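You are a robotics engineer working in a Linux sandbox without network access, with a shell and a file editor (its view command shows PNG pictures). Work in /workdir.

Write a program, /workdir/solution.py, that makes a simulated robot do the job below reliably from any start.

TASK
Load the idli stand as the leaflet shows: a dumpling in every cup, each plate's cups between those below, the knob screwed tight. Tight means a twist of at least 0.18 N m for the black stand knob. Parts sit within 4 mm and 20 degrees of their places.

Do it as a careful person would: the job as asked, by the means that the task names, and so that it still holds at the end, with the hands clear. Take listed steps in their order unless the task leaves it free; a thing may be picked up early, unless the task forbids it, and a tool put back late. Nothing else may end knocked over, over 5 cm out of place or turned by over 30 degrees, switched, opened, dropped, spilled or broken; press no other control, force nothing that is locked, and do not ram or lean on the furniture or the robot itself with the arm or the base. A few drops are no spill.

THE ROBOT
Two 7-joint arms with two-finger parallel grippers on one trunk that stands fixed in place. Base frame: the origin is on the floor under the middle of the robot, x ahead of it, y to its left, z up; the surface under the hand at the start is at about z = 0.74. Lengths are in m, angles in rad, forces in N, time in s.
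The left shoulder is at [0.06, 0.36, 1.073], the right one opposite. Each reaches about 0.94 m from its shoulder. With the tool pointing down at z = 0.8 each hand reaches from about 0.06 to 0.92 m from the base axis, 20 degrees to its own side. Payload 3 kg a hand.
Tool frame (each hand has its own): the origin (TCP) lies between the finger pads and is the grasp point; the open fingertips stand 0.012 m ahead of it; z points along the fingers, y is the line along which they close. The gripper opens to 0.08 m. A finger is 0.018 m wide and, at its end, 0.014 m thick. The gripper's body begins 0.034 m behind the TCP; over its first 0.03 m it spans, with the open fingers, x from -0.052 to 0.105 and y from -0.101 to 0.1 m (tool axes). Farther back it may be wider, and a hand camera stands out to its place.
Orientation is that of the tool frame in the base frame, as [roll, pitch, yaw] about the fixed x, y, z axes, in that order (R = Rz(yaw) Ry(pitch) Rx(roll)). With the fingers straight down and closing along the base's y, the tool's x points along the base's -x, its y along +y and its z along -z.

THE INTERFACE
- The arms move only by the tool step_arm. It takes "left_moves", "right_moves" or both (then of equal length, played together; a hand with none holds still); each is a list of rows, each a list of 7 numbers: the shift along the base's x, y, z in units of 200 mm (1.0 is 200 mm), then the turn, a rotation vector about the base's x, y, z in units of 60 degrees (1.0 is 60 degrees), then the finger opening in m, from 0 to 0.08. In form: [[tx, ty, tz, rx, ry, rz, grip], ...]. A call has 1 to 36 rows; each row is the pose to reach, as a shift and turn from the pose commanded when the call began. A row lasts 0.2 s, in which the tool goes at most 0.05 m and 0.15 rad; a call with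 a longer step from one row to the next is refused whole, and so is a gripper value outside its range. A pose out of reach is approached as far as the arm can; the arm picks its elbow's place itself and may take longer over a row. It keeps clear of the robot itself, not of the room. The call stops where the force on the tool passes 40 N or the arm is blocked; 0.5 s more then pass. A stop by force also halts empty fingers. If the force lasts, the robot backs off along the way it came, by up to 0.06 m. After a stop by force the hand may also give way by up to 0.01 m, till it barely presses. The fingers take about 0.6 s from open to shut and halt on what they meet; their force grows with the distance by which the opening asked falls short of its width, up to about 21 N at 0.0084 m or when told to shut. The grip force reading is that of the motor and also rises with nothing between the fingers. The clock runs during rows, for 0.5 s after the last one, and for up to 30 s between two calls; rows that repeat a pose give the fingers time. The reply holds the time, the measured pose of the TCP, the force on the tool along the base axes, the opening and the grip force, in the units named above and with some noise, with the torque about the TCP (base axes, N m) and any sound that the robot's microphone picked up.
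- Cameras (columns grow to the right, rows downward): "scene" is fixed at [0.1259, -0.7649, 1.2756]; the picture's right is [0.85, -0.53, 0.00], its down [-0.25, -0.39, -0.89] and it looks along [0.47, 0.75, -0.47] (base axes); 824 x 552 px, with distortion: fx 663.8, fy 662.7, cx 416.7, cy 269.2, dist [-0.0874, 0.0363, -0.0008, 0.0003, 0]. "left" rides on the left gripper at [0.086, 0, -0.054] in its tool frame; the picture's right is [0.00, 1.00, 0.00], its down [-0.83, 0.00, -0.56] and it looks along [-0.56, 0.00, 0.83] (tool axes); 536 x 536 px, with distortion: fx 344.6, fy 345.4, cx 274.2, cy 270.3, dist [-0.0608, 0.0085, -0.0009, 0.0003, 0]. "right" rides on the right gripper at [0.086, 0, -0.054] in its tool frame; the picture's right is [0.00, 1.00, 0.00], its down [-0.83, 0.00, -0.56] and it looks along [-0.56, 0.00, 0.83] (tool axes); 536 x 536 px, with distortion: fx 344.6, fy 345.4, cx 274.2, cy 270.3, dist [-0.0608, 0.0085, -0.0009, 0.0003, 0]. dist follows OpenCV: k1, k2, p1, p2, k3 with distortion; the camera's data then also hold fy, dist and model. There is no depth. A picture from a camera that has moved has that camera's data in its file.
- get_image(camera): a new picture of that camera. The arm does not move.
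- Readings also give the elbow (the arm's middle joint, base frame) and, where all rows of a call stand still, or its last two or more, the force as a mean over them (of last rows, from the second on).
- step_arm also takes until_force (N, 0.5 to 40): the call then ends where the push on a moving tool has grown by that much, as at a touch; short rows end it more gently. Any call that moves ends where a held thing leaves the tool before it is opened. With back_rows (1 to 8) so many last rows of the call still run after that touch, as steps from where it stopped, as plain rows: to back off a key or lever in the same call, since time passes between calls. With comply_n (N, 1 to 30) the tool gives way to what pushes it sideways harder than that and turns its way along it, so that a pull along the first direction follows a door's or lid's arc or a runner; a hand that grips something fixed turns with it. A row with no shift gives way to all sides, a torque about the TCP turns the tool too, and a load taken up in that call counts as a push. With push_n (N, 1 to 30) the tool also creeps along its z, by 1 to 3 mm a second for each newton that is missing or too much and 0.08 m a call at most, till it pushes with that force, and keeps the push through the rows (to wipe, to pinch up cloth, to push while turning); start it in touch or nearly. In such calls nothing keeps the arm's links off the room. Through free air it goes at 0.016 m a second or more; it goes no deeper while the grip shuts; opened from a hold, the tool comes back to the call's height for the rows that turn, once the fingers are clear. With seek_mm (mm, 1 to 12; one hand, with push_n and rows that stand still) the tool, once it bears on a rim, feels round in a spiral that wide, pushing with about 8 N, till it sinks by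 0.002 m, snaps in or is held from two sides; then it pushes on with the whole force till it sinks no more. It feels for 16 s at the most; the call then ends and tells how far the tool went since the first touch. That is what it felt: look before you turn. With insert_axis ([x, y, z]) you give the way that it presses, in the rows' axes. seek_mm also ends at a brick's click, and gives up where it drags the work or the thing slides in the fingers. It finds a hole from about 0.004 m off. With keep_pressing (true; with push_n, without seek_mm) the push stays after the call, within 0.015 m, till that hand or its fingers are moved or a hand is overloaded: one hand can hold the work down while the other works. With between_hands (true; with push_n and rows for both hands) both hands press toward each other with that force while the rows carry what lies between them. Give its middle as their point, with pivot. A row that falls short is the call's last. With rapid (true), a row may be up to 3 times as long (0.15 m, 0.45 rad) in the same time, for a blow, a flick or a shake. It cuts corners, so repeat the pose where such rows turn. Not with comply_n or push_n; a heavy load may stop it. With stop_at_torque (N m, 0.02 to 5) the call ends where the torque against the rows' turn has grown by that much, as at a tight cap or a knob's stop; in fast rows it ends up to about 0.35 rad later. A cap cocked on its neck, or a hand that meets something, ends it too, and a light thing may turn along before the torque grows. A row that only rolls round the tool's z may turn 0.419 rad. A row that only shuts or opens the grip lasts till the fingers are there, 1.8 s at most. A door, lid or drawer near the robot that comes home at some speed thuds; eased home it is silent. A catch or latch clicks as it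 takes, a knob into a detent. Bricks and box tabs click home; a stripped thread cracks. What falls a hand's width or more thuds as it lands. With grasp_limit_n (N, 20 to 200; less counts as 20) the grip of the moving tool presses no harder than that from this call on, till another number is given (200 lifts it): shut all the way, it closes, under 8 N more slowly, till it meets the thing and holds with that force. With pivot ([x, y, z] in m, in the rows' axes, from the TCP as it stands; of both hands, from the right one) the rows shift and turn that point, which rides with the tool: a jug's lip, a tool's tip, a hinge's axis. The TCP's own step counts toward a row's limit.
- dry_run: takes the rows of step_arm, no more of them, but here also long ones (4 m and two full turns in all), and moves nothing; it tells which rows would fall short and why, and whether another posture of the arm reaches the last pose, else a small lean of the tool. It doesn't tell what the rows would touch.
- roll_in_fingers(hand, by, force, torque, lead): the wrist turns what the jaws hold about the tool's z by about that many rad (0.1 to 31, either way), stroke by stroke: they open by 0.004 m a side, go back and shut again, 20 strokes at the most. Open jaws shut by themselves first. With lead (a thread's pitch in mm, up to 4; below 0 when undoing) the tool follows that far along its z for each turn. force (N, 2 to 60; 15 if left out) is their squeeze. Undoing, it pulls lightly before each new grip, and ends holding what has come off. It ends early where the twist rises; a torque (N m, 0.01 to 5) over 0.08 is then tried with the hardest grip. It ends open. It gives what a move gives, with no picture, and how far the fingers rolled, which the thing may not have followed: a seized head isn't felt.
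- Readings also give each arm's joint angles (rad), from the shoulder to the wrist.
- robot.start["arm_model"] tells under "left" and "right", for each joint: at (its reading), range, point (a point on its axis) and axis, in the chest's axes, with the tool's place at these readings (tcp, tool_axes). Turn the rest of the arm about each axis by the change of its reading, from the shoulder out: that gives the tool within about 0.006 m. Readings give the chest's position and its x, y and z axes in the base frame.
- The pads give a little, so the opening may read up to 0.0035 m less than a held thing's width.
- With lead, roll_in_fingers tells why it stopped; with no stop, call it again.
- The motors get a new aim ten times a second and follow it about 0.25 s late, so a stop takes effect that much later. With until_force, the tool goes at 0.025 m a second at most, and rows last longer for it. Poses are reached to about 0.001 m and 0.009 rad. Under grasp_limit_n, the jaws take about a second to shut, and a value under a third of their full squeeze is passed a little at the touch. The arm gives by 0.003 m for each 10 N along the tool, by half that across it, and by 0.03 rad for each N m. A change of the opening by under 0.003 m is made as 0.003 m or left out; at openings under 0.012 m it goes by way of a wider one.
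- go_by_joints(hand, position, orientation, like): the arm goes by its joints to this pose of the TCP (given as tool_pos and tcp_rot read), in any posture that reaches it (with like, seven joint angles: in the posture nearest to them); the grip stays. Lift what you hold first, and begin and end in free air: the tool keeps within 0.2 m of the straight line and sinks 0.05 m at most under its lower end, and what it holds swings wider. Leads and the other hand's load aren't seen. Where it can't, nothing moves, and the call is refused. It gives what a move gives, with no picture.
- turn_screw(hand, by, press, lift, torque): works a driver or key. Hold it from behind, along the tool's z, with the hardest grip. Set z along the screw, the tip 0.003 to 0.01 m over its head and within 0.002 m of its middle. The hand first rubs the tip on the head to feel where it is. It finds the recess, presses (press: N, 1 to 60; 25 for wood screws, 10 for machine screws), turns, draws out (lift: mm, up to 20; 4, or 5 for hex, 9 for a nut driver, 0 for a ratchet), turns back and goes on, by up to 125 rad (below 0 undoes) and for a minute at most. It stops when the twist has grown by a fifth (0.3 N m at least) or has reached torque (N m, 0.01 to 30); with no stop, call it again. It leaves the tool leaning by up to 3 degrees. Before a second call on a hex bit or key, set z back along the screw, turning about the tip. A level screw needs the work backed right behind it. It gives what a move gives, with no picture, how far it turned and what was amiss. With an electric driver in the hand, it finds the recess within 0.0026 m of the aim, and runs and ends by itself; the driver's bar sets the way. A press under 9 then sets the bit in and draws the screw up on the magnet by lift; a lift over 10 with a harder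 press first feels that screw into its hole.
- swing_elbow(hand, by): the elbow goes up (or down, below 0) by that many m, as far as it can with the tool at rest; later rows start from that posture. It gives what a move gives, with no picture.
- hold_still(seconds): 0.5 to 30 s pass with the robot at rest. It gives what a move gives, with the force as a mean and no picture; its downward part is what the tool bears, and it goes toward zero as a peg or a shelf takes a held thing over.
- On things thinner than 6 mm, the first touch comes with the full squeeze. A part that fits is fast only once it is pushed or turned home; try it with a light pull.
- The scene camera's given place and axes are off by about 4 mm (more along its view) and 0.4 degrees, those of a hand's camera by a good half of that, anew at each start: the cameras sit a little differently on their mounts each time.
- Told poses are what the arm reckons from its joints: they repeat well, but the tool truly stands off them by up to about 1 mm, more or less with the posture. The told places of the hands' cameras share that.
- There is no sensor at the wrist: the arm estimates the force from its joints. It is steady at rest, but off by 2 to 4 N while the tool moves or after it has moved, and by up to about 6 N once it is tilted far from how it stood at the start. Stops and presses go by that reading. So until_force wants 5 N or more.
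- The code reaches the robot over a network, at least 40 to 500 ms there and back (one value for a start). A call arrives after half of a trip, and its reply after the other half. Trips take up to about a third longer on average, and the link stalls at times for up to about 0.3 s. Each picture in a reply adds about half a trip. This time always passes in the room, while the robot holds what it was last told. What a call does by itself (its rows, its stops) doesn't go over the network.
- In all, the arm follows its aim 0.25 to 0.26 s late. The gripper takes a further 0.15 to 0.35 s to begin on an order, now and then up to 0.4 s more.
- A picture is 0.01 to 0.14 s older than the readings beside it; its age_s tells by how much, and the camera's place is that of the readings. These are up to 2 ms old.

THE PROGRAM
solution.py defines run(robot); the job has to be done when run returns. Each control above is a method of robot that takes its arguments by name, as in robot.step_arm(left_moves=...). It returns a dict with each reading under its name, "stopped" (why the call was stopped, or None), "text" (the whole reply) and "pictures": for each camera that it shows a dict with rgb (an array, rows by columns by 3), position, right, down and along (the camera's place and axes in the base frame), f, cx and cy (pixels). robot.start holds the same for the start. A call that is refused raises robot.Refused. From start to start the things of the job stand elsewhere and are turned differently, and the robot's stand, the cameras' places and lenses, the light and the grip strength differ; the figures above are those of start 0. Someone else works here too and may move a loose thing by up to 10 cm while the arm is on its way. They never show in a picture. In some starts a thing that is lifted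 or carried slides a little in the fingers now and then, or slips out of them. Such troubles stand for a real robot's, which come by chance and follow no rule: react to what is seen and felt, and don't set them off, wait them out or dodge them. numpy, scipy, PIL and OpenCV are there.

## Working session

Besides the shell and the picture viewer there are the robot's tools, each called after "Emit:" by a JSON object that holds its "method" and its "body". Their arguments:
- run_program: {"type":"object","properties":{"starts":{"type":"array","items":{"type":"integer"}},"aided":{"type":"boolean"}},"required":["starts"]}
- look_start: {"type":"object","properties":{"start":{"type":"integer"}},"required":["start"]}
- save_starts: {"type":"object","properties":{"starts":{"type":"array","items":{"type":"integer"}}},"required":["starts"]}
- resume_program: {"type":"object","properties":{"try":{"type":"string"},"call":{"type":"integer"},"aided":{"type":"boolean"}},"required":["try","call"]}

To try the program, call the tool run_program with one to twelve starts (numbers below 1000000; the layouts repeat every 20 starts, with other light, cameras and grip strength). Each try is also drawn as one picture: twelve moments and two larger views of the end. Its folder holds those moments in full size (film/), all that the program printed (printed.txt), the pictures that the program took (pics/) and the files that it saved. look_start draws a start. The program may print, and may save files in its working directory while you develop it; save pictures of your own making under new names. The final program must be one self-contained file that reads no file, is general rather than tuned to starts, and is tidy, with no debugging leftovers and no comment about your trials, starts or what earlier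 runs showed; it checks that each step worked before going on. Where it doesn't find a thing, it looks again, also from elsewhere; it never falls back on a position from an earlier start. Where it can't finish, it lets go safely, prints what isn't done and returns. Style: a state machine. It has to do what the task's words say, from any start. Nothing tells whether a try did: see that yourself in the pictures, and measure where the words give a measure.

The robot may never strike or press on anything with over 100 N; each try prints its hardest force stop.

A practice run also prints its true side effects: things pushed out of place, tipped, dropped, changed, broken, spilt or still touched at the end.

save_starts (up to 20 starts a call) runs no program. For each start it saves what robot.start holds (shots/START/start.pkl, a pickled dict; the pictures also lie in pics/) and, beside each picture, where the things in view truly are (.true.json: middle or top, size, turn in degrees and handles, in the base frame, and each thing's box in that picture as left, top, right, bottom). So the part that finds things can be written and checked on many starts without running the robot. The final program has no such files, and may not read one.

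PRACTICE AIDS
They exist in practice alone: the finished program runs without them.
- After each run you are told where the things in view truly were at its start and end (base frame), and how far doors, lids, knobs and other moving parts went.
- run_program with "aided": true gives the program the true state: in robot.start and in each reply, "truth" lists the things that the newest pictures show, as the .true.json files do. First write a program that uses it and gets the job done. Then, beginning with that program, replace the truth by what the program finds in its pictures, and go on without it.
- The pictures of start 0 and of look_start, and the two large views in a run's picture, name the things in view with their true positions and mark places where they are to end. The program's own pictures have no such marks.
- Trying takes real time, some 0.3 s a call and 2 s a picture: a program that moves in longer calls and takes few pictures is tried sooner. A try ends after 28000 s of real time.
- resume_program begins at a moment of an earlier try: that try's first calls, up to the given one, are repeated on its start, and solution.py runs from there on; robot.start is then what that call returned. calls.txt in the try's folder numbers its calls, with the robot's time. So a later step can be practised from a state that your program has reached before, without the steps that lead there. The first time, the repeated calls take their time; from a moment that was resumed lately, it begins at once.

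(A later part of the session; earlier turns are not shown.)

Emit:
{"method": "run_program", "body": {"starts": [1,3,6,9,12,15], "aided": true}}

```text
start 1: the program ran to its end; ended at 78 s after 50 calls; force stops 0; side effects: none; picture: runs/011_start1/film.png
truly, at the start (base frame, m): idli stand middle [0.596, 0.13, 0.826], turned -105.0 degrees; idli plate middle [0.477, 0.471, 0.756], turned -90.0 degrees; rice dumpling middle [0.529, 0.344, 0.761], turned -90.0 degrees; rice dumpling middle [0.604, 0.344, 0.761], turned -40.0 degrees; rice dumpling middle [0.679, 0.344, 0.761], turned 10.0 degrees; steel spacer middle [0.439, 0.342, 0.754], turned -90.0 degrees; idli plate middle [0.47, -0.24, 0.756], turned -73.0 degrees; rice dumpling middle [0.518, -0.112, 0.761], turned -68.0 degrees; rice dumpling middle [0.593, -0.11, 0.761], turned -18.0 degrees; rice dumpling middle [0.668, -0.108, 0.761], turned 32.0 degrees; steel spacer middle [0.428, -0.112, 0.754], turned -88.0 degrees; idli plate middle [0.651, 0.471, 0.756], turned -60.0 degrees; rice dumpling middle [0.529, 0.274, 0.761], turned -50.0 degrees; rice dumpling middle [0.604, 0.274, 0.761], turned 0.0 degrees; rice dumpling middle [0.679, 0.274, 0.761], turned 50.0 degrees; steel spacer middle [0.484, 0.068, 0.75], turned -144.0 degrees
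truly, at the end (base frame, m): idli stand middle [0.596, 0.13, 0.826], turned -105.0 degrees; idli plate middle [0.476, 0.441, 0.756], turned -89.0 degrees; rice dumpling middle [0.529, 0.344, 0.761], turned -90.0 degrees; rice dumpling middle [0.604, 0.344, 0.761], turned -40.0 degrees; rice dumpling middle [0.679, 0.344, 0.761], turned 10.0 degrees; steel spacer middle [0.439, 0.342, 0.754], turned -90.0 degrees; idli plate middle [0.47, -0.24, 0.756], turned -73.0 degrees; rice dumpling middle [0.518, -0.112, 0.761], turned -68.0 degrees; rice dumpling middle [0.593, -0.11, 0.761], turned -18.0 degrees; rice dumpling middle [0.668, -0.108, 0.761], turned 32.0 degrees; steel spacer middle [0.428, -0.112, 0.754], turned -88.0 degrees; idli plate middle [0.651, 0.471, 0.756], turned -60.0 degrees; rice dumpling middle [0.529, 0.274, 0.761], turned -50.0 degrees; rice dumpling middle [0.604, 0.274, 0.761], turned 0.0 degrees; rice dumpling middle [0.679, 0.274, 0.761], turned 50.0 degrees; steel spacer middle [0.484, 0.068, 0.75], turned -144.0 degrees
01889185
short right [0.706, 0.08, 0.965] 0 0.6632251157578453 0.10252116854581789
{'stopped': None, 'text': 'every row is in reach', 'every row is in reach': '', 'truth': [{'name': 'idli stand', 'centre': [0.596, 0.13, 0.826], 'size': [0.12, 0.12, 0.172], 'yaw': -105.0, 'tilt': 0, 'foot_top_z': [0.74, 0.912]}, {'name': 'idli plate', 'centre': [0.476, 0.441, 0.756], 'size': [0.156, 0.156, 0.024], 'yaw': -89.0, 'tilt': 0, 'foot_top_z': [0.744, 0.768]}, {'name': 'rice dumpling', 'centre': [0.529, 0.344, 0.761], 'size': [0.038, 0.038, 0.034], 'yaw': -90.0, 'tilt': 0, 'foot_top_z': [0.744, 0.778]}, {'name': 'rice dumpling', 'centre': [0.604, 0.344, 0.761], 'size': [0.038, 0.038, 0.034], 'yaw': -40.0, 'tilt': 0, 'foot_top_z':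 [0.744, 0.778]}, {'name': 'rice dumpling', 'centre': [0.679, 0.344, 0.761], 'size': [0.038, 0.038, 0.034], 'yaw': 10.0, 'tilt': 0, 'foot_top_z': [0.744, 0.778]}, {'name': 'steel spacer', 'centre': [0.439, 0.342, 0.754], 'size': [0.018, 0.018, 0.02], 'yaw': -90.0, 'tilt': 0, 'foot_top_z': [0.744, 0.764]}, {'name': 'idli plate', 'centre': [0.47, -0.24, 0.756], 'size': [0.156, 0.156, 0.024], 'yaw': -73.0, 'tilt': 0, 'foot_top_z': [0.744, 0.768]}, {'name': 'rice dumpling', 'centre': [0.518, -0.112, 0.761], 'size': [0.038, 0.038, 0.034], 'yaw': -68.0, 'tilt': 0, 'foot_top_z': [0.744, 0.778]}, {'name': 'rice dumpling', 'centre': [0.593, -0.11, 0.761], 'size': [0.038, 0.038, 0.034], 'yaw': -18.0, 'tilt': 0, 'foot_top_z': [0.744, 0.778]}, {'name': 'rice dumpling', 'centre': [0.668, -0.108, 0.761], 'size': [0.038, 0.038, 0.034], 'yaw': 32.0, 'tilt': 0, 'foot_top_z': [0.744, 0.778]}, {'name': 'steel spacer', 'centre': [0.428, -0.112, 0.754], 'size': [0.018, 0.018, 0.02], 'yaw': -88.0, 'tilt': 0, 'foot_top_z': [0.744, 0.764]}, {'name': 'idli plate', 'centre': [0.651, 0.471, 0.756], 'size': [0.156, 0.156, 0.024], 'yaw': -60.0, 'tilt': 0, 'foot_top_z': [0.744, 0.768]}, {'name': 'rice dumpling', 'centre': [0.529, 0.274, 0.761], 'size': [0.038, 0.038, 0.034], 'yaw': -50.0, 'tilt': 0, 'foot_top_z': [0.744, 0.778]}, {'name': 'rice dumpling', 'centre': [0.604, 0.274, 0.761], 'size': [0.038, 0.038, 0.034], 'yaw': 0.0, 'tilt': 0, 'foot_top_z': [0.744, 0.778]}, {'name': 'rice dumpling', 'centre': [0.679, 0.274, 0.761], 'size': [0.038, 0.038, 0.034], 'yaw': 50.0, 'tilt': 0, 'foot_top_z': [0.744, 0.778]}, {'name': 'steel spacer', 'centre': [0.484, 0.068, 0.75], 'size': [0.018, 0.018, 0.02], 'yaw': -144.0, 'tilt': 0, 'foot_top_z': [0.74, 0.76]}], 'pictures': {}}

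start 3: the program ran to its end; ended at 73 s after 50 calls; force stops 0; side effects: none; picture: runs/011_start3/film.png
truly, at the start (base frame, m): idli stand middle [0.538, 0.02, 0.826], turned -100.0 degrees; idli plate middle [0.402, 0.369, 0.756], turned -89.0 degrees; rice dumpling middle [0.455, 0.243, 0.761], turned -89.0 degrees; rice dumpling middle [0.53, 0.244, 0.761], turned -39.0 degrees; rice dumpling middle [0.605, 0.244, 0.761], turned 11.0 degrees; steel spacer middle [0.365, 0.24, 0.754], turned -89.0 degrees; idli plate middle [0.42, -0.328, 0.756], turned -79.0 degrees; rice dumpling middle [0.481, -0.205, 0.761], turned -74.0 degrees; rice dumpling middle [0.556, -0.211, 0.761], turned -24.0 degrees; rice dumpling middle [0.63, -0.216, 0.761], turned 26.0 degrees; steel spacer middle [0.391, -0.197, 0.754], turned -94.0 degrees; idli plate middle [0.576, 0.371, 0.756], turned -59.0 degrees; rice dumpling middle [0.456, 0.173, 0.761], turned -49.0 degrees; rice dumpling middle [0.531, 0.174, 0.761], turned 1.0 degrees; rice dumpling middle [0.606, 0.174, 0.761], turned 51.0 degrees; steel spacer middle [0.441, 0.033, 0.75], turned 165.0 degrees
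truly, at the end (base frame, m): idli stand middle [0.538, 0.02, 0.826], turned -100.0 degrees; idli plate middle [0.402, 0.369, 0.756], turned -89.0 degrees; rice dumpling middle [0.455, 0.243, 0.761], turned -89.0 degrees; rice dumpling middle [0.53, 0.244, 0.761], turned -39.0 degrees; rice dumpling middle [0.605, 0.244, 0.761], turned 11.0 degrees; steel spacer middle [0.365, 0.24, 0.754], turned -89.0 degrees; idli plate middle [0.42, -0.328, 0.756], turned -79.0 degrees; rice dumpling middle [0.481, -0.205, 0.761], turned -74.0 degrees; rice dumpling middle [0.556, -0.211, 0.761], turned -24.0 degrees; rice dumpling middle [0.63, -0.216, 0.761], turned 26.0 degrees; steel spacer middle [0.391, -0.197, 0.754], turned -94.0 degrees; idli plate middle [0.576, 0.371, 0.756], turned -59.0 degrees; rice dumpling middle [0.456, 0.173, 0.761], turned -49.0 degrees; rice dumpling middle [0.531, 0.174, 0.761], turned 1.0 degrees; rice dumpling middle [0.606, 0.174, 0.761], turned 51.0 degrees; steel spacer middle [0.441, 0.033, 0.75], turned 165.0 degrees
9868775526
short right [0.648, 0.07, 0.965] 0 0.6632251157578453 0.05437186772587455
{'stopped': None, 'text': 'every row is in reach', 'every row is in reach': '', 'truth': [{'name': 'idli stand', 'centre': [0.538, 0.02, 0.826], 'size': [0.12, 0.12, 0.172], 'yaw': -100.0, 'tilt': 0, 'foot_top_z': [0.74, 0.912]}, {'name': 'idli plate', 'centre': [0.402, 0.369, 0.756], 'size': [0.156, 0.156, 0.024], 'yaw': -89.0, 'tilt': 0, 'foot_top_z': [0.744, 0.768]}, {'name': 'rice dumpling', 'centre': [0.455, 0.243, 0.761], 'size': [0.038, 0.038, 0.034], 'yaw': -89.0, 'tilt': 0, 'foot_top_z': [0.744, 0.778]}, {'name': 'rice dumpling', 'centre': [0.53, 0.244, 0.761], 'size': [0.038, 0.038, 0.034], 'yaw': -39.0, 'tilt': 0, 'foot_top_z':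 [0.744, 0.778]}, {'name': 'rice dumpling', 'centre': [0.605, 0.244, 0.761], 'size': [0.038, 0.038, 0.034], 'yaw': 11.0, 'tilt': 0, 'foot_top_z': [0.744, 0.778]}, {'name': 'steel spacer', 'centre': [0.365, 0.24, 0.754], 'size': [0.018, 0.018, 0.02], 'yaw': -89.0, 'tilt': 0, 'foot_top_z': [0.744, 0.764]}, {'name': 'idli plate', 'centre': [0.42, -0.328, 0.756], 'size': [0.156, 0.156, 0.024], 'yaw': -79.0, 'tilt': 0, 'foot_top_z': [0.744, 0.768]}, {'name': 'rice dumpling', 'centre': [0.481, -0.205, 0.761], 'size': [0.038, 0.038, 0.034], 'yaw': -74.0, 'tilt': 0, 'foot_top_z': [0.744, 0.778]}, {'name': 'rice dumpling', 'centre': [0.556, -0.211, 0.761], 'size': [0.038, 0.038, 0.034], 'yaw': -24.0, 'tilt': 0, 'foot_top_z': [0.744, 0.778]}, {'name': 'rice dumpling', 'centre': [0.63, -0.216, 0.761], 'size': [0.038, 0.038, 0.034], 'yaw': 26.0, 'tilt': 0, 'foot_top_z': [0.744, 0.778]}, {'name': 'steel spacer', 'centre': [0.391, -0.197, 0.754], 'size': [0.018, 0.018, 0.02], 'yaw': -94.0, 'tilt': 0, 'foot_top_z': [0.744, 0.764]}, {'name': 'idli plate', 'centre': [0.576, 0.371, 0.756], 'size': [0.156, 0.156, 0.024], 'yaw': -59.0, 'tilt': 0, 'foot_top_z': [0.744, 0.768]}, {'name': 'rice dumpling', 'centre': [0.456, 0.173, 0.761], 'size': [0.038, 0.038, 0.034], 'yaw': -49.0, 'tilt': 0, 'foot_top_z': [0.744, 0.778]}, {'name': 'rice dumpling', 'centre': [0.531, 0.174, 0.761], 'size': [0.038, 0.038, 0.034], 'yaw': 1.0, 'tilt': 0, 'foot_top_z': [0.744, 0.778]}, {'name': 'rice dumpling', 'centre': [0.606, 0.174, 0.761], 'size': [0.038, 0.038, 0.034], 'yaw': 51.0, 'tilt': 0, 'foot_top_z': [0.744, 0.778]}, {'name': 'steel spacer', 'centre': [0.441, 0.033, 0.75], 'size': [0.018, 0.018, 0.02], 'yaw': 165.0, 'tilt': 0, 'foot_top_z': [0.74, 0.76]}], 'pictures': {}}

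start 6: the program ran to its end; ended at 83 s after 50 calls; force stops 0; side effects: none; picture: runs/011_start6/film.png
truly, at the start (base frame, m): idli stand middle [0.553, -0.052, 0.826], turned -96.0 degrees; idli plate middle [0.45, 0.328, 0.756], turned -88.0 degrees; rice dumpling middle [0.506, 0.202, 0.761], turned -88.0 degrees; rice dumpling middle [0.581, 0.205, 0.761], turned -38.0 degrees; rice dumpling middle [0.656, 0.207, 0.761], turned 12.0 degrees; steel spacer middle [0.416, 0.198, 0.754], turned -88.0 degrees; idli plate middle [0.477, -0.381, 0.756], turned -77.0 degrees; rice dumpling middle [0.533, -0.256, 0.761], turned -72.0 degrees; rice dumpling middle [0.608, -0.258, 0.761], turned -22.0 degrees; rice dumpling middle [0.683, -0.261, 0.761], turned 28.0 degrees; steel spacer middle [0.443, -0.251, 0.754], turned -92.0 degrees; idli plate middle [0.624, 0.333, 0.756], turned -58.0 degrees; rice dumpling middle [0.525, 0.126, 0.761], turned -27.0 degrees; rice dumpling middle [0.583, 0.135, 0.761], turned 2.0 degrees; rice dumpling middle [0.658, 0.137, 0.761], turned 52.0 degrees; steel spacer middle [0.443, 0.166, 0.754], turned -97.0 degrees
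truly, at the end (base frame, m): idli stand middle [0.553, -0.052, 0.826], turned -96.0 degrees; idli plate middle [0.45, 0.328, 0.756], turned -88.0 degrees; rice dumpling middle [0.506, 0.202, 0.761], turned -88.0 degrees; rice dumpling middle [0.581, 0.205, 0.761], turned -38.0 degrees; rice dumpling middle [0.656, 0.207, 0.761], turned 12.0 degrees; steel spacer middle [0.416, 0.198, 0.754], turned -88.0 degrees; idli plate middle [0.477, -0.381, 0.756], turned -77.0 degrees; rice dumpling middle [0.533, -0.256, 0.761], turned -72.0 degrees; rice dumpling middle [0.608, -0.258, 0.761], turned -22.0 degrees; rice dumpling middle [0.683, -0.261, 0.761], turned 28.0 degrees; steel spacer middle [0.443, -0.251, 0.754], turned -92.0 degrees; idli plate middle [0.624, 0.333, 0.756], turned -58.0 degrees; rice dumpling middle [0.525, 0.126, 0.761], turned -27.0 degrees; rice dumpling middle [0.583, 0.135, 0.761], turned 2.0 degrees; rice dumpling middle [0.658, 0.137, 0.761], turned 52.0 degrees; steel spacer middle [0.443, 0.166, 0.754], turned -97.0 degrees
0.663, -0.001999999999999995, 0.965] 0 0.6632251157578453 0.03578714853128146
{'stopped': None, 'text': 'every row is in reach', 'every row is in reach': '', 'truth': [{'name': 'idli stand', 'centre': [0.553, -0.052, 0.826], 'size': [0.12, 0.12, 0.172], 'yaw': -96.0, 'tilt': 0, 'foot_top_z': [0.74, 0.912]}, {'name': 'idli plate', 'centre': [0.45, 0.328, 0.756], 'size': [0.156, 0.156, 0.024], 'yaw': -88.0, 'tilt': 0, 'foot_top_z': [0.744, 0.768]}, {'name': 'rice dumpling', 'centre': [0.506, 0.202, 0.761], 'size': [0.038, 0.038, 0.034], 'yaw': -88.0, 'tilt': 0, 'foot_top_z': [0.744, 0.778]}, {'name': 'rice dumpling', 'centre': [0.581, 0.205, 0.761], 'size': [0.038, 0.038, 0.034], 'yaw': -38.0, 'tilt': 0, 'foot_top_z':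 [0.744, 0.778]}, {'name': 'rice dumpling', 'centre': [0.656, 0.207, 0.761], 'size': [0.038, 0.038, 0.034], 'yaw': 12.0, 'tilt': 0, 'foot_top_z': [0.744, 0.778]}, {'name': 'steel spacer', 'centre': [0.416, 0.198, 0.754], 'size': [0.018, 0.018, 0.02], 'yaw': -88.0, 'tilt': 0, 'foot_top_z': [0.744, 0.764]}, {'name': 'idli plate', 'centre': [0.477, -0.381, 0.756], 'size': [0.156, 0.156, 0.024], 'yaw': -77.0, 'tilt': 0, 'foot_top_z': [0.744, 0.768]}, {'name': 'rice dumpling', 'centre': [0.533, -0.256, 0.761], 'size': [0.038, 0.038, 0.034], 'yaw': -72.0, 'tilt': 0, 'foot_top_z': [0.744, 0.778]}, {'name': 'rice dumpling', 'centre': [0.608, -0.258, 0.761], 'size': [0.038, 0.038, 0.034], 'yaw': -22.0, 'tilt': 0, 'foot_top_z': [0.744, 0.778]}, {'name': 'rice dumpling', 'centre': [0.683, -0.261, 0.761], 'size': [0.038, 0.038, 0.034], 'yaw': 28.0, 'tilt': 0, 'foot_top_z': [0.744, 0.778]}, {'name': 'steel spacer', 'centre': [0.443, -0.251, 0.754], 'size': [0.018, 0.018, 0.02], 'yaw': -92.0, 'tilt': 0, 'foot_top_z': [0.744, 0.764]}, {'name': 'idli plate', 'centre': [0.624, 0.333, 0.756], 'size': [0.156, 0.156, 0.024], 'yaw': -58.0, 'tilt': 0, 'foot_top_z': [0.744, 0.768]}, {'name': 'rice dumpling', 'centre': [0.525, 0.126, 0.761], 'size': [0.038, 0.038, 0.034], 'yaw': -27.0, 'tilt': 0, 'foot_top_z': [0.744, 0.778]}, {'name': 'rice dumpling', 'centre': [0.583, 0.135, 0.761], 'size': [0.038, 0.038, 0.034], 'yaw': 2.0, 'tilt': 0, 'foot_top_z': [0.744, 0.778]}, {'name': 'rice dumpling', 'centre': [0.658, 0.137, 0.761], 'size': [0.038, 0.038, 0.034], 'yaw': 52.0, 'tilt': 0, 'foot_top_z': [0.744, 0.778]}, {'name': 'steel spacer', 'centre': [0.443, 0.166, 0.754], 'size': [0.018, 0.018, 0.02], 'yaw': -97.0, 'tilt': 0, 'foot_top_z': [0.744, 0.764]}], 'pictures': {}}

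start 9: the program ran to its end; ended at 87 s after 50 calls; force stops 0; side effects: none; picture: runs/011_start9/film.png
truly, at the start (base frame, m): idli stand middle [0.592, 0.066, 0.826], turned -86.0 degrees; idli plate middle [0.461, 0.431, 0.756], turned -91.0 degrees; rice dumpling middle [0.512, 0.304, 0.761], turned -91.0 degrees; rice dumpling middle [0.587, 0.303, 0.761], turned -41.0 degrees; rice dumpling middle [0.662, 0.302, 0.761], turned 9.0 degrees; steel spacer middle [0.422, 0.303, 0.754], turned -91.0 degrees; idli plate middle [0.47, -0.286, 0.756], turned -75.0 degrees; rice dumpling middle [0.522, -0.159, 0.761], turned -70.0 degrees; rice dumpling middle [0.597, -0.159, 0.761], turned -20.0 degrees; rice dumpling middle [0.672, -0.159, 0.761], turned 30.0 degrees; steel spacer middle [0.432, -0.157, 0.754], turned -90.0 degrees; idli plate middle [0.635, 0.43, 0.756], turned -61.0 degrees; rice dumpling middle [0.509, 0.247, 0.761], turned -73.0 degrees; rice dumpling middle [0.587, 0.233, 0.761], turned -1.0 degrees; rice dumpling middle [0.662, 0.232, 0.761], turned 49.0 degrees; steel spacer middle [0.448, 0.083, 0.75], turned -26.0 degrees
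truly, at the end (base frame, m): idli stand middle [0.592, 0.066, 0.826], turned -86.0 degrees; idli plate middle [0.461, 0.431, 0.756], turned -91.0 degrees; rice dumpling middle [0.512, 0.304, 0.761], turned -91.0 degrees; rice dumpling middle [0.587, 0.303, 0.761], turned -41.0 degrees; rice dumpling middle [0.662, 0.302, 0.761], turned 9.0 degrees; steel spacer middle [0.422, 0.303, 0.754], turned -91.0 degrees; idli plate middle [0.47, -0.286, 0.756], turned -75.0 degrees; rice dumpling middle [0.522, -0.159, 0.761], turned -70.0 degrees; rice dumpling middle [0.597, -0.159, 0.761], turned -20.0 degrees; rice dumpling middle [0.672, -0.159, 0.761], turned 30.0 degrees; steel spacer middle [0.432, -0.157, 0.754], turned -90.0 degrees; idli plate middle [0.635, 0.43, 0.756], turned -61.0 degrees; rice dumpling middle [0.509, 0.247, 0.761], turned -73.0 degrees; rice dumpling middle [0.587, 0.233, 0.761], turned -1.0 degrees; rice dumpling middle [0.662, 0.232, 0.761], turned 49.0 degrees; steel spacer middle [0.448, 0.083, 0.75], turned -26.0 degrees
7881652
short right [0.702, 0.016, 0.965] 0 0.6632251157578453 0.07139257664491452
{'stopped': None, 'text': 'every row is in reach', 'every row is in reach': '', 'truth': [{'name': 'idli stand', 'centre': [0.592, 0.066, 0.826], 'size': [0.12, 0.12, 0.172], 'yaw': -86.0, 'tilt': 0, 'foot_top_z': [0.74, 0.912]}, {'name': 'idli plate', 'centre': [0.461, 0.431, 0.756], 'size': [0.156, 0.156, 0.024], 'yaw': -91.0, 'tilt': 0, 'foot_top_z': [0.744, 0.768]}, {'name': 'rice dumpling', 'centre': [0.512, 0.304, 0.761], 'size': [0.038, 0.038, 0.034], 'yaw': -91.0, 'tilt': 0, 'foot_top_z': [0.744, 0.778]}, {'name': 'rice dumpling', 'centre': [0.587, 0.303, 0.761], 'size': [0.038, 0.038, 0.034], 'yaw': -41.0, 'tilt': 0, 'foot_top_z':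 [0.744, 0.778]}, {'name': 'rice dumpling', 'centre': [0.662, 0.302, 0.761], 'size': [0.038, 0.038, 0.034], 'yaw': 9.0, 'tilt': 0, 'foot_top_z': [0.744, 0.778]}, {'name': 'steel spacer', 'centre': [0.422, 0.303, 0.754], 'size': [0.018, 0.018, 0.02], 'yaw': -91.0, 'tilt': 0, 'foot_top_z': [0.744, 0.764]}, {'name': 'idli plate', 'centre': [0.47, -0.286, 0.756], 'size': [0.156, 0.156, 0.024], 'yaw': -75.0, 'tilt': 0, 'foot_top_z': [0.744, 0.768]}, {'name': 'rice dumpling', 'centre': [0.522, -0.159, 0.761], 'size': [0.038, 0.038, 0.034], 'yaw': -70.0, 'tilt': 0, 'foot_top_z': [0.744, 0.778]}, {'name': 'rice dumpling', 'centre': [0.597, -0.159, 0.761], 'size': [0.038, 0.038, 0.034], 'yaw': -20.0, 'tilt': 0, 'foot_top_z': [0.744, 0.778]}, {'name': 'rice dumpling', 'centre': [0.672, -0.159, 0.761], 'size': [0.038, 0.038, 0.034], 'yaw': 30.0, 'tilt': 0, 'foot_top_z': [0.744, 0.778]}, {'name': 'steel spacer', 'centre': [0.432, -0.157, 0.754], 'size': [0.018, 0.018, 0.02], 'yaw': -90.0, 'tilt': 0, 'foot_top_z': [0.744, 0.764]}, {'name': 'idli plate', 'centre': [0.635, 0.43, 0.756], 'size': [0.156, 0.156, 0.024], 'yaw': -61.0, 'tilt': 0, 'foot_top_z': [0.744, 0.768]}, {'name': 'rice dumpling', 'centre': [0.509, 0.247, 0.761], 'size': [0.038, 0.038, 0.034], 'yaw': -73.0, 'tilt': 0, 'foot_top_z': [0.744, 0.778]}, {'name': 'rice dumpling', 'centre': [0.587, 0.233, 0.761], 'size': [0.038, 0.038, 0.034], 'yaw': -1.0, 'tilt': 0, 'foot_top_z': [0.744, 0.778]}, {'name': 'rice dumpling', 'centre': [0.662, 0.232, 0.761], 'size': [0.038, 0.038, 0.034], 'yaw': 49.0, 'tilt': 0, 'foot_top_z': [0.744, 0.778]}, {'name': 'steel spacer', 'centre': [0.448, 0.083, 0.75], 'size': [0.018, 0.018, 0.02], 'yaw': -26.0, 'tilt': 0, 'foot_top_z': [0.74, 0.76]}], 'pictures': {}}

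start 12: the program ran to its end; ended at 73 s after 50 calls; force stops 0; side effects: none; picture: runs/011_start12/film.png
truly, at the start (base frame, m): idli stand middle [0.472, 0.02, 0.826], turned -86.0 degrees; idli plate middle [0.374, 0.362, 0.756], turned -89.0 degrees; rice dumpling middle [0.428, 0.236, 0.761], turned -89.0 degrees; rice dumpling middle [0.503, 0.237, 0.761], turned -39.0 degrees; rice dumpling middle [0.578, 0.238, 0.761], turned 11.0 degrees; steel spacer middle [0.338, 0.232, 0.754], turned -89.0 degrees; idli plate middle [0.367, -0.342, 0.756], turned -78.0 degrees; rice dumpling middle [0.425, -0.217, 0.761], turned -73.0 degrees; rice dumpling middle [0.5, -0.221, 0.761], turned -23.0 degrees; rice dumpling middle [0.575, -0.224, 0.761], turned 27.0 degrees; steel spacer middle [0.335, -0.211, 0.754], turned -93.0 degrees; idli plate middle [0.548, 0.364, 0.756], turned -59.0 degrees; rice dumpling middle [0.429, 0.166, 0.761], turned -49.0 degrees; rice dumpling middle [0.499, 0.155, 0.761], turned 122.0 degrees; rice dumpling middle [0.579, 0.168, 0.761], turned 51.0 degrees; steel spacer middle [0.361, 0.141, 0.754], turned -71.0 degrees
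truly, at the end (base frame, m): idli stand middle [0.472, 0.02, 0.826], turned -86.0 degrees; idli plate middle [0.374, 0.362, 0.756], turned -89.0 degrees; rice dumpling middle [0.428, 0.236, 0.761], turned -89.0 degrees; rice dumpling middle [0.503, 0.237, 0.761], turned -39.0 degrees; rice dumpling middle [0.578, 0.238, 0.761], turned 11.0 degrees; steel spacer middle [0.338, 0.232, 0.754], turned -89.0 degrees; idli plate middle [0.367, -0.342, 0.756], turned -78.0 degrees; rice dumpling middle [0.425, -0.217, 0.761], turned -73.0 degrees; rice dumpling middle [0.5, -0.221, 0.761], turned -23.0 degrees; rice dumpling middle [0.575, -0.224, 0.761], turned 27.0 degrees; steel spacer middle [0.335, -0.211, 0.754], turned -93.0 degrees; idli plate middle [0.548, 0.364, 0.756], turned -59.0 degrees; rice dumpling middle [0.429, 0.166, 0.761], turned -49.0 degrees; rice dumpling middle [0.499, 0.155, 0.761], turned 122.0 degrees; rice dumpling middle [0.579, 0.168, 0.761], turned 51.0 degrees; steel spacer middle [0.361, 0.141, 0.754], turned -71.0 degrees
[ 0.67971418 -0.08        1.04709358] 0 0.5934119456780721 0.02013613364026823
{'stopped': None, 'text': 'every row is in reach', 'every row is in reach': '', 'truth': [{'name': 'idli stand', 'centre': [0.472, 0.02, 0.826], 'size': [0.12, 0.12, 0.172], 'yaw': -86.0, 'tilt': 0, 'foot_top_z': [0.74, 0.912]}, {'name': 'idli plate', 'centre': [0.374, 0.362, 0.756], 'size': [0.156, 0.156, 0.024], 'yaw': -89.0, 'tilt': 0, 'foot_top_z': [0.744, 0.768]}, {'name': 'rice dumpling', 'centre': [0.428, 0.236, 0.761], 'size': [0.038, 0.038, 0.034], 'yaw': -89.0, 'tilt': 0, 'foot_top_z': [0.744, 0.778]}, {'name': 'rice dumpling', 'centre': [0.503, 0.237, 0.761], 'size': [0.038, 0.038, 0.034], 'yaw': -39.0, 'tilt': 0, 'foot_top_z': [0.744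, 0.778]}, {'name': 'rice dumpling', 'centre': [0.578, 0.238, 0.761], 'size': [0.038, 0.038, 0.034], 'yaw': 11.0, 'tilt': 0, 'foot_top_z': [0.744, 0.778]}, {'name': 'steel spacer', 'centre': [0.338, 0.232, 0.754], 'size': [0.018, 0.018, 0.02], 'yaw': -89.0, 'tilt': 0, 'foot_top_z': [0.744, 0.764]}, {'name': 'idli plate', 'centre': [0.367, -0.342, 0.756], 'size': [0.156, 0.156, 0.024], 'yaw': -78.0, 'tilt': 0, 'foot_top_z': [0.744, 0.768]}, {'name': 'rice dumpling', 'centre': [0.425, -0.217, 0.761], 'size': [0.038, 0.038, 0.034], 'yaw': -73.0, 'tilt': 0, 'foot_top_z': [0.744, 0.778]}, {'name': 'rice dumpling', 'centre': [0.5, -0.221, 0.761], 'size': [0.038, 0.038, 0.034], 'yaw': -23.0, 'tilt': 0, 'foot_top_z': [0.744, 0.778]}, {'name': 'rice dumpling', 'centre': [0.575, -0.224, 0.761], 'size': [0.038, 0.038, 0.034], 'yaw': 27.0, 'tilt': 0, 'foot_top_z': [0.744, 0.778]}, {'name': 'steel spacer', 'centre': [0.335, -0.211, 0.754], 'size': [0.018, 0.018, 0.02], 'yaw': -93.0, 'tilt': 0, 'foot_top_z': [0.744, 0.764]}, {'name': 'idli plate', 'centre': [0.548, 0.364, 0.756], 'size': [0.156, 0.156, 0.024], 'yaw': -59.0, 'tilt': 0, 'foot_top_z': [0.744, 0.768]}, {'name': 'rice dumpling', 'centre': [0.429, 0.166, 0.761], 'size': [0.038, 0.038, 0.034], 'yaw': -49.0, 'tilt': 0, 'foot_top_z': [0.744, 0.778]}, {'name': 'rice dumpling', 'centre': [0.499, 0.155, 0.761], 'size': [0.038, 0.038, 0.034], 'yaw': 122.0, 'tilt': 0, 'foot_top_z': [0.744, 0.778]}, {'name': 'rice dumpling', 'centre': [0.579, 0.168, 0.761], 'size': [0.038, 0.038, 0.034], 'yaw': 51.0, 'tilt': 0, 'foot_top_z': [0.744, 0.778]}, {'name': 'steel spacer', 'centre': [0.361, 0.141, 0.754], 'size': [0.018, 0.018, 0.02], 'yaw': -71.0, 'tilt': 0, 'foot_top_z': [0.744, 0.764]}], 'pictures': {}}

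start 15: the program ran to its end; ended at 81 s after 50 calls; force stops 0; side effects: none; picture: runs/011_start15/film.png
truly, at the start (base frame, m): idli stand middle [0.573, 0.075, 0.826], turned -77.0 degrees; idli plate middle [0.473, 0.411, 0.756], turned -90.0 degrees; rice dumpling middle [0.525, 0.284, 0.761], turned -90.0 degrees; rice dumpling middle [0.6, 0.284, 0.761], turned -40.0 degrees; rice dumpling middle [0.675, 0.284, 0.761], turned 10.0 degrees; steel spacer middle [0.435, 0.281, 0.754], turned -90.0 degrees; idli plate middle [0.473, -0.283, 0.756], turned -72.0 degrees; rice dumpling middle [0.519, -0.153, 0.761], turned -67.0 degrees; rice dumpling middle [0.594, -0.15, 0.761], turned -17.0 degrees; rice dumpling middle [0.668, -0.146, 0.761], turned 33.0 degrees; steel spacer middle [0.429, -0.156, 0.754], turned -87.0 degrees; idli plate middle [0.647, 0.411, 0.756], turned -60.0 degrees; rice dumpling middle [0.525, 0.214, 0.761], turned -50.0 degrees; rice dumpling middle [0.6, 0.214, 0.761], turned 0.0 degrees; rice dumpling middle [0.675, 0.214, 0.761], turned 50.0 degrees; steel spacer middle [0.689, 0.12, 0.75], turned 82.0 degrees
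truly, at the end (base frame, m): idli stand middle [0.573, 0.075, 0.826], turned -77.0 degrees; idli plate middle [0.473, 0.411, 0.756], turned -90.0 degrees; rice dumpling middle [0.525, 0.284, 0.761], turned -90.0 degrees; rice dumpling middle [0.6, 0.284, 0.761], turned -40.0 degrees; rice dumpling middle [0.675, 0.284, 0.761], turned 10.0 degrees; steel spacer middle [0.435, 0.281, 0.754], turned -90.0 degrees; idli plate middle [0.473, -0.283, 0.756], turned -72.0 degrees; rice dumpling middle [0.519, -0.153, 0.761], turned -67.0 degrees; rice dumpling middle [0.594, -0.15, 0.761], turned -17.0 degrees; rice dumpling middle [0.668, -0.146, 0.761], turned 33.0 degrees; steel spacer middle [0.429, -0.156, 0.754], turned -87.0 degrees; idli plate middle [0.647, 0.411, 0.756], turned -60.0 degrees; rice dumpling middle [0.525, 0.214, 0.761], turned -50.0 degrees; rice dumpling middle [0.6, 0.214, 0.761], turned 0.0 degrees; rice dumpling middle [0.675, 0.214, 0.761], turned 50.0 degrees; steel spacer middle [0.689, 0.12, 0.75], turned 82.0 degrees
6829999999999999, 0.024999999999999994, 0.965] 0 0.6632251157578453 0.06005622365750271
{'stopped': None, 'text': 'every row is in reach', 'every row is in reach': '', 'truth': [{'name': 'idli stand', 'centre': [0.573, 0.075, 0.826], 'size': [0.12, 0.12, 0.172], 'yaw': -77.0, 'tilt': 0, 'foot_top_z': [0.74, 0.912]}, {'name': 'idli plate', 'centre': [0.473, 0.411, 0.756], 'size': [0.156, 0.156, 0.024], 'yaw': -90.0, 'tilt': 0, 'foot_top_z': [0.744, 0.768]}, {'name': 'rice dumpling', 'centre': [0.525, 0.284, 0.761], 'size': [0.038, 0.038, 0.034], 'yaw': -90.0, 'tilt': 0, 'foot_top_z': [0.744, 0.778]}, {'name': 'rice dumpling', 'centre': [0.6, 0.284, 0.761], 'size': [0.038, 0.038, 0.034], 'yaw': -40.0, 'tilt': 0, 'foot_top_z':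 [0.744, 0.778]}, {'name': 'rice dumpling', 'centre': [0.675, 0.284, 0.761], 'size': [0.038, 0.038, 0.034], 'yaw': 10.0, 'tilt': 0, 'foot_top_z': [0.744, 0.778]}, {'name': 'steel spacer', 'centre': [0.435, 0.281, 0.754], 'size': [0.018, 0.018, 0.02], 'yaw': -90.0, 'tilt': 0, 'foot_top_z': [0.744, 0.764]}, {'name': 'idli plate', 'centre': [0.473, -0.283, 0.756], 'size': [0.156, 0.156, 0.024], 'yaw': -72.0, 'tilt': 0, 'foot_top_z': [0.744, 0.768]}, {'name': 'rice dumpling', 'centre': [0.519, -0.153, 0.761], 'size': [0.038, 0.038, 0.034], 'yaw': -67.0, 'tilt': 0, 'foot_top_z': [0.744, 0.778]}, {'name': 'rice dumpling', 'centre': [0.594, -0.15, 0.761], 'size': [0.038, 0.038, 0.034], 'yaw': -17.0, 'tilt': 0, 'foot_top_z': [0.744, 0.778]}, {'name': 'rice dumpling', 'centre': [0.668, -0.146, 0.761], 'size': [0.038, 0.038, 0.034], 'yaw': 33.0, 'tilt': 0, 'foot_top_z': [0.744, 0.778]}, {'name': 'steel spacer', 'centre': [0.429, -0.156, 0.754], 'size': [0.018, 0.018, 0.02], 'yaw': -87.0, 'tilt': 0, 'foot_top_z': [0.744, 0.764]}, {'name': 'idli plate', 'centre': [0.647, 0.411, 0.756], 'size': [0.156, 0.156, 0.024], 'yaw': -60.0, 'tilt': 0, 'foot_top_z': [0.744, 0.768]}, {'name': 'rice dumpling', 'centre': [0.525, 0.214, 0.761], 'size': [0.038, 0.038, 0.034], 'yaw': -50.0, 'tilt': 0, 'foot_top_z': [0.744, 0.778]}, {'name': 'rice dumpling', 'centre': [0.6, 0.214, 0.761], 'size': [0.038, 0.038, 0.034], 'yaw': 0.0, 'tilt': 0, 'foot_top_z': [0.744, 0.778]}, {'name': 'rice dumpling', 'centre': [0.675, 0.214, 0.761], 'size': [0.038, 0.038, 0.034], 'yaw': 50.0, 'tilt': 0, 'foot_top_z': [0.744, 0.778]}, {'name': 'steel spacer', 'centre': [0.689, 0.12, 0.75], 'size': [0.018, 0.018, 0.02], 'yaw': 82.0, 'tilt': 0, 'foot_top_z': [0.74, 0.76]}], 'pictures': {}}
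```

```bash
cd /workdir; ls; ls runs; ls tmp src; cat tmp/cam.py; cat tmp/arm0.py; cat solution.py
```

```text
pics
runs
shots
solution.py
src
start0
tmp
002_start1
003_start0
004_start0
005_start0
006_start0
007_start0
008_start0
009_start0
010_start0
011_start1
011_start12
011_start15
011_start3
011_start6
011_start9
src:

tmp:
arm0.py
base.py
cam.py
m.png
m2.png
mont.py
tile.py
tile0.png
tile1.png
tile2.png
tile3.png
import numpy as np, cv2, pickle
class Cam:
    def __init__(s,p):
        s.rgb=p['rgb']; s.o=np.array(p['position'],float)
        R=np.array([p['right'],p['down'],p['along']],float); u,_,vt=np.linalg.svd(R); s.R=u@vt
        s.K=np.array([[p['f'],0,p['cx']],[0,p.get('fy',p['f']),p['cy']],[0,0,1.]]); s.d=np.array(p.get('dist',[0]*5),float)
    def proj(s,P):
        P=np.asarray(P,float); q=(P-s.o)@s.R.T; x=q[...,0]/q[...,2]; y=q[...,1]/q[...,2]
        k1,k2,p1,p2,k3=s.d; r2=x*x+y*y; k=1+r2*(k1+r2*(k2+r2*k3))
        xd=x*k+2*p1*x*y+p2*(r2+2*x*x); yd=y*k+p1*(r2+2*y*y)+2*p2*x*y
        return np.stack([s.K[0,0]*xd+s.K[0,2],s.K[1,1]*yd+s.K[1,2]],-1)
    def ray(s,uv):
        uv=np.asarray(uv,float); n=cv2.undistortPoints(uv.reshape(-1,1,2),s.K,s.d).reshape(-1,2)
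        d=np.c_[n,np.ones(len(n))]@s.R
        return (d/np.linalg.norm(d,axis=1,keepdims=True)).reshape(uv.shape[:-1]+(3,))
    def rect(s,o,a,b,n,m,res):
        "plane picture: o centre, a right dir, b down dir"
        u=(np.arange(n)-n/2)*res; v=(np.arange(m)-m/2)*res
        P=np.array(o)+u[None,:,None]*np.array(a)+v[:,None,None]*np.array(b)
        uv=s.proj(P).astype(np.float32)
        return cv2.remap(s.rgb,uv[...,0],uv[...,1],cv2.INTER_CUBIC)
def load(f):
    d=pickle.load(open(f,'rb')); return Cam(d['pic']),d
def grid(im,res,step=0.01):
    im=np.ascontiguousarray(im[...,::-1]); m,n=im.shape[:2]; ov=im.copy()
    for k in range(-40,41):
        x=int(round(n/2+k*step/res)); y=int(round(m/2+k*step/res))
        cv2.line(ov,(x,0),(x,m),(0,255,255) if k else (0,0,255),1); cv2.line(ov,(0,y),(n,y),(0,255,255) if k else (0,0,255),1)
        cv2.putText(im,str(int(round(k*step*1000))),(x+1,12),0,0.35,(255,0,0),1); cv2.putText(im,str(int(round(-k*step*1000))),(2,y-1),0,0.35,(255,0,0),1)
    return cv2.addWeighted(im,0.75,ov,0.25,0)
import numpy as np, cv2, pickle
from scipy.spatial.transform import Rotation
deg=np.radians
def attitude(yaw, lean):
    return Rotation.from_euler("yz", [lean, yaw]).as_matrix() @ np.diag([-1.0, 1.0, -1.0])
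CAMERA=np.array([0.086,0,-0.054])
class Arm:
    def __init__(self, robot, side):
        self.robot, self.side = robot, side
        self.sign = 1 if side == "left" else -1
        self.opening = 0.08
        self.read(robot.start)
    def read(self, reply):
        self.reply=reply
        self.pos = np.array(reply[self.side + "_tool_pos"], float)
        self.rot = Rotation.from_euler("xyz", reply[self.side + "_tcp_rot"]).as_matrix()
        middle = -self.sign * deg(75)
        self.yaw = middle + (np.arctan2(-self.rot[0, 1], self.rot[1, 1]) - middle+np.pi)%(2*np.pi)-np.pi
        self.lean = np.arctan2(self.rot[2, 0], -self.rot[2, 2])
    def go(self,pos,yaw,lean,step=0.045):
        a=np.array([*self.pos,self.yaw,self.lean]); b=np.array([*pos,yaw,lean])
        n=int(max(1,np.ceil(np.linalg.norm((b-a)[:3])/step),np.ceil(np.linalg.norm((b-a)[3:])/0.13)))
        P=np.linspace(a,b,n+1)[1:]
        for k in range(0,n,20):
            rows=[[*((p[:3]-self.pos)/0.2),*(Rotation.from_matrix(attitude(*p[3:])@self.rot.T).as_rotvec()/deg(60)),self.opening] for p in P[k:k+20]]
            self.read(self.robot.step_arm(**{self.side+"_moves":np.array(rows).tolist()}))
            if self.reply['stopped']: print('STOP',self.reply['stopped'])
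        e=np.linalg.norm(self.pos-pos)
        if e>0.003: print('short',self.side,pos,yaw,lean,e)
    def peer(self,point,dist,yaw=0,lean=deg(34)):
        R=attitude(yaw,lean)
        self.go(np.array(point)-R@(CAMERA+dist*np.array([-0.562,0,0.827])),yaw,lean)
import numpy as np, cv2, pickle
from scipy.spatial.transform import Rotation
deg=np.radians
def attitude(yaw, lean):
    return Rotation.from_euler("yz", [lean, yaw]).as_matrix() @ np.diag([-1.0, 1.0, -1.0])
CAMERA=np.array([0.086,0,-0.054])
class Arm:
    def __init__(self, robot, side):
        self.robot, self.side = robot, side
        self.sign = 1 if side == "left" else -1
        self.opening = 0.08
        self.read(robot.start)
    def read(self, reply):
        self.reply=reply
        self.pos = np.array(reply[self.side + "_tool_pos"], float)
        self.rot = Rotation.from_euler("xyz", reply[self.side + "_tcp_rot"]).as_matrix()
        middle = -self.sign * deg(75)
        self.yaw = middle + (np.arctan2(-self.rot[0, 1], self.rot[1, 1]) - middle+np.pi)%(2*np.pi)-np.pi
        self.lean = np.arctan2(self.rot[2, 0], -self.rot[2, 2])
    def go(self,pos,yaw,lean,step=0.045):
        a=np.array([*self.pos,self.yaw,self.lean]); b=np.array([*pos,yaw,lean])
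        n=int(max(1,np.ceil(np.linalg.norm((b-a)[:3])/step),np.ceil(np.linalg.norm((b-a)[3:])/0.13)))
        P=np.linspace(a,b,n+1)[1:]
        for k in range(0,n,20):
            rows=[[*((p[:3]-self.pos)/0.2),*(Rotation.from_matrix(attitude(*p[3:])@self.rot.T).as_rotvec()/deg(60)),self.opening] for p in P[k:k+20]]
            self.read(self.robot.step_arm(**{self.side+"_moves":np.array(rows).tolist()}))
            if self.reply['stopped']: print('STOP',self.reply['stopped'])
        e=np.linalg.norm(self.pos-pos)
        if e>0.003: print('short',self.side,pos,yaw,lean,e)
    def peer(self,point,dist,yaw=0,lean=deg(34)):
        R=attitude(yaw,lean)
        self.go(np.array(point)-R@(CAMERA+dist*np.array([-0.562,0,0.827])),yaw,lean)
def run(robot):
    A={s:Arm(robot,s) for s in('left','right')}; data=[]
    def pic(a,tag):
        r=robot.get_image(camera=a.side); data.append(dict(tag=tag,side=a.side,pic=r['pictures'][a.side],pos=a.pos,rot=a.rot,truth=r['truth'])); return r['truth']
    A['right'].go([0.40,-0.48,1.1],0,0)
    for s in ('left','right'):
        a=A[s]; T={}
        for x,y in [(0.46,0.15),(0.64,0.15),(0.64,0.40),(0.46,0.40)]:
            a.peer([x,y if s=='left' else 0.07-y,0.74],0.40)
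            for t in pic(a,'survey'): T[tuple(t['centre'])]=t
        T=list(T.values())
        pl=min((t for t in T if 'plate' in t['name'] and t['centre'][1]*a.sign>0),key=lambda t:t['centre'][0])['centre']
        for d,yaw,lean in [(0.28,0,34),(0.17,45,34),(0.17,-30,34),(0.17,-110,34),(0.17,-20,0)]:
            a.peer(pl,d,deg(yaw)*a.sign,deg(lean)); pic(a,'calib')
        a.go(a.pos*[1,1,0]+[0,0,1.0],0,deg(34))
        st=[t for t in T if 'stand' in t['name']][0]['centre']
        for dx,dy in [(0.11,0.05),(0.11,-0.05)]:
            a.go([st[0]+dx,st[1]+dy,0.965],0,deg(38)); pic(a,'rod')
        a.go([0.40,0.48*a.sign,1.1],0,0)
    print(robot.dry_run(left_moves=[[0,0,0,0,0,1.0,0.08],[0,0,0,0,0,2.0,0.08],[0,0,0,0,0,2.9,0.08]]))
    pickle.dump(data,open('data.pkl','wb'))
```

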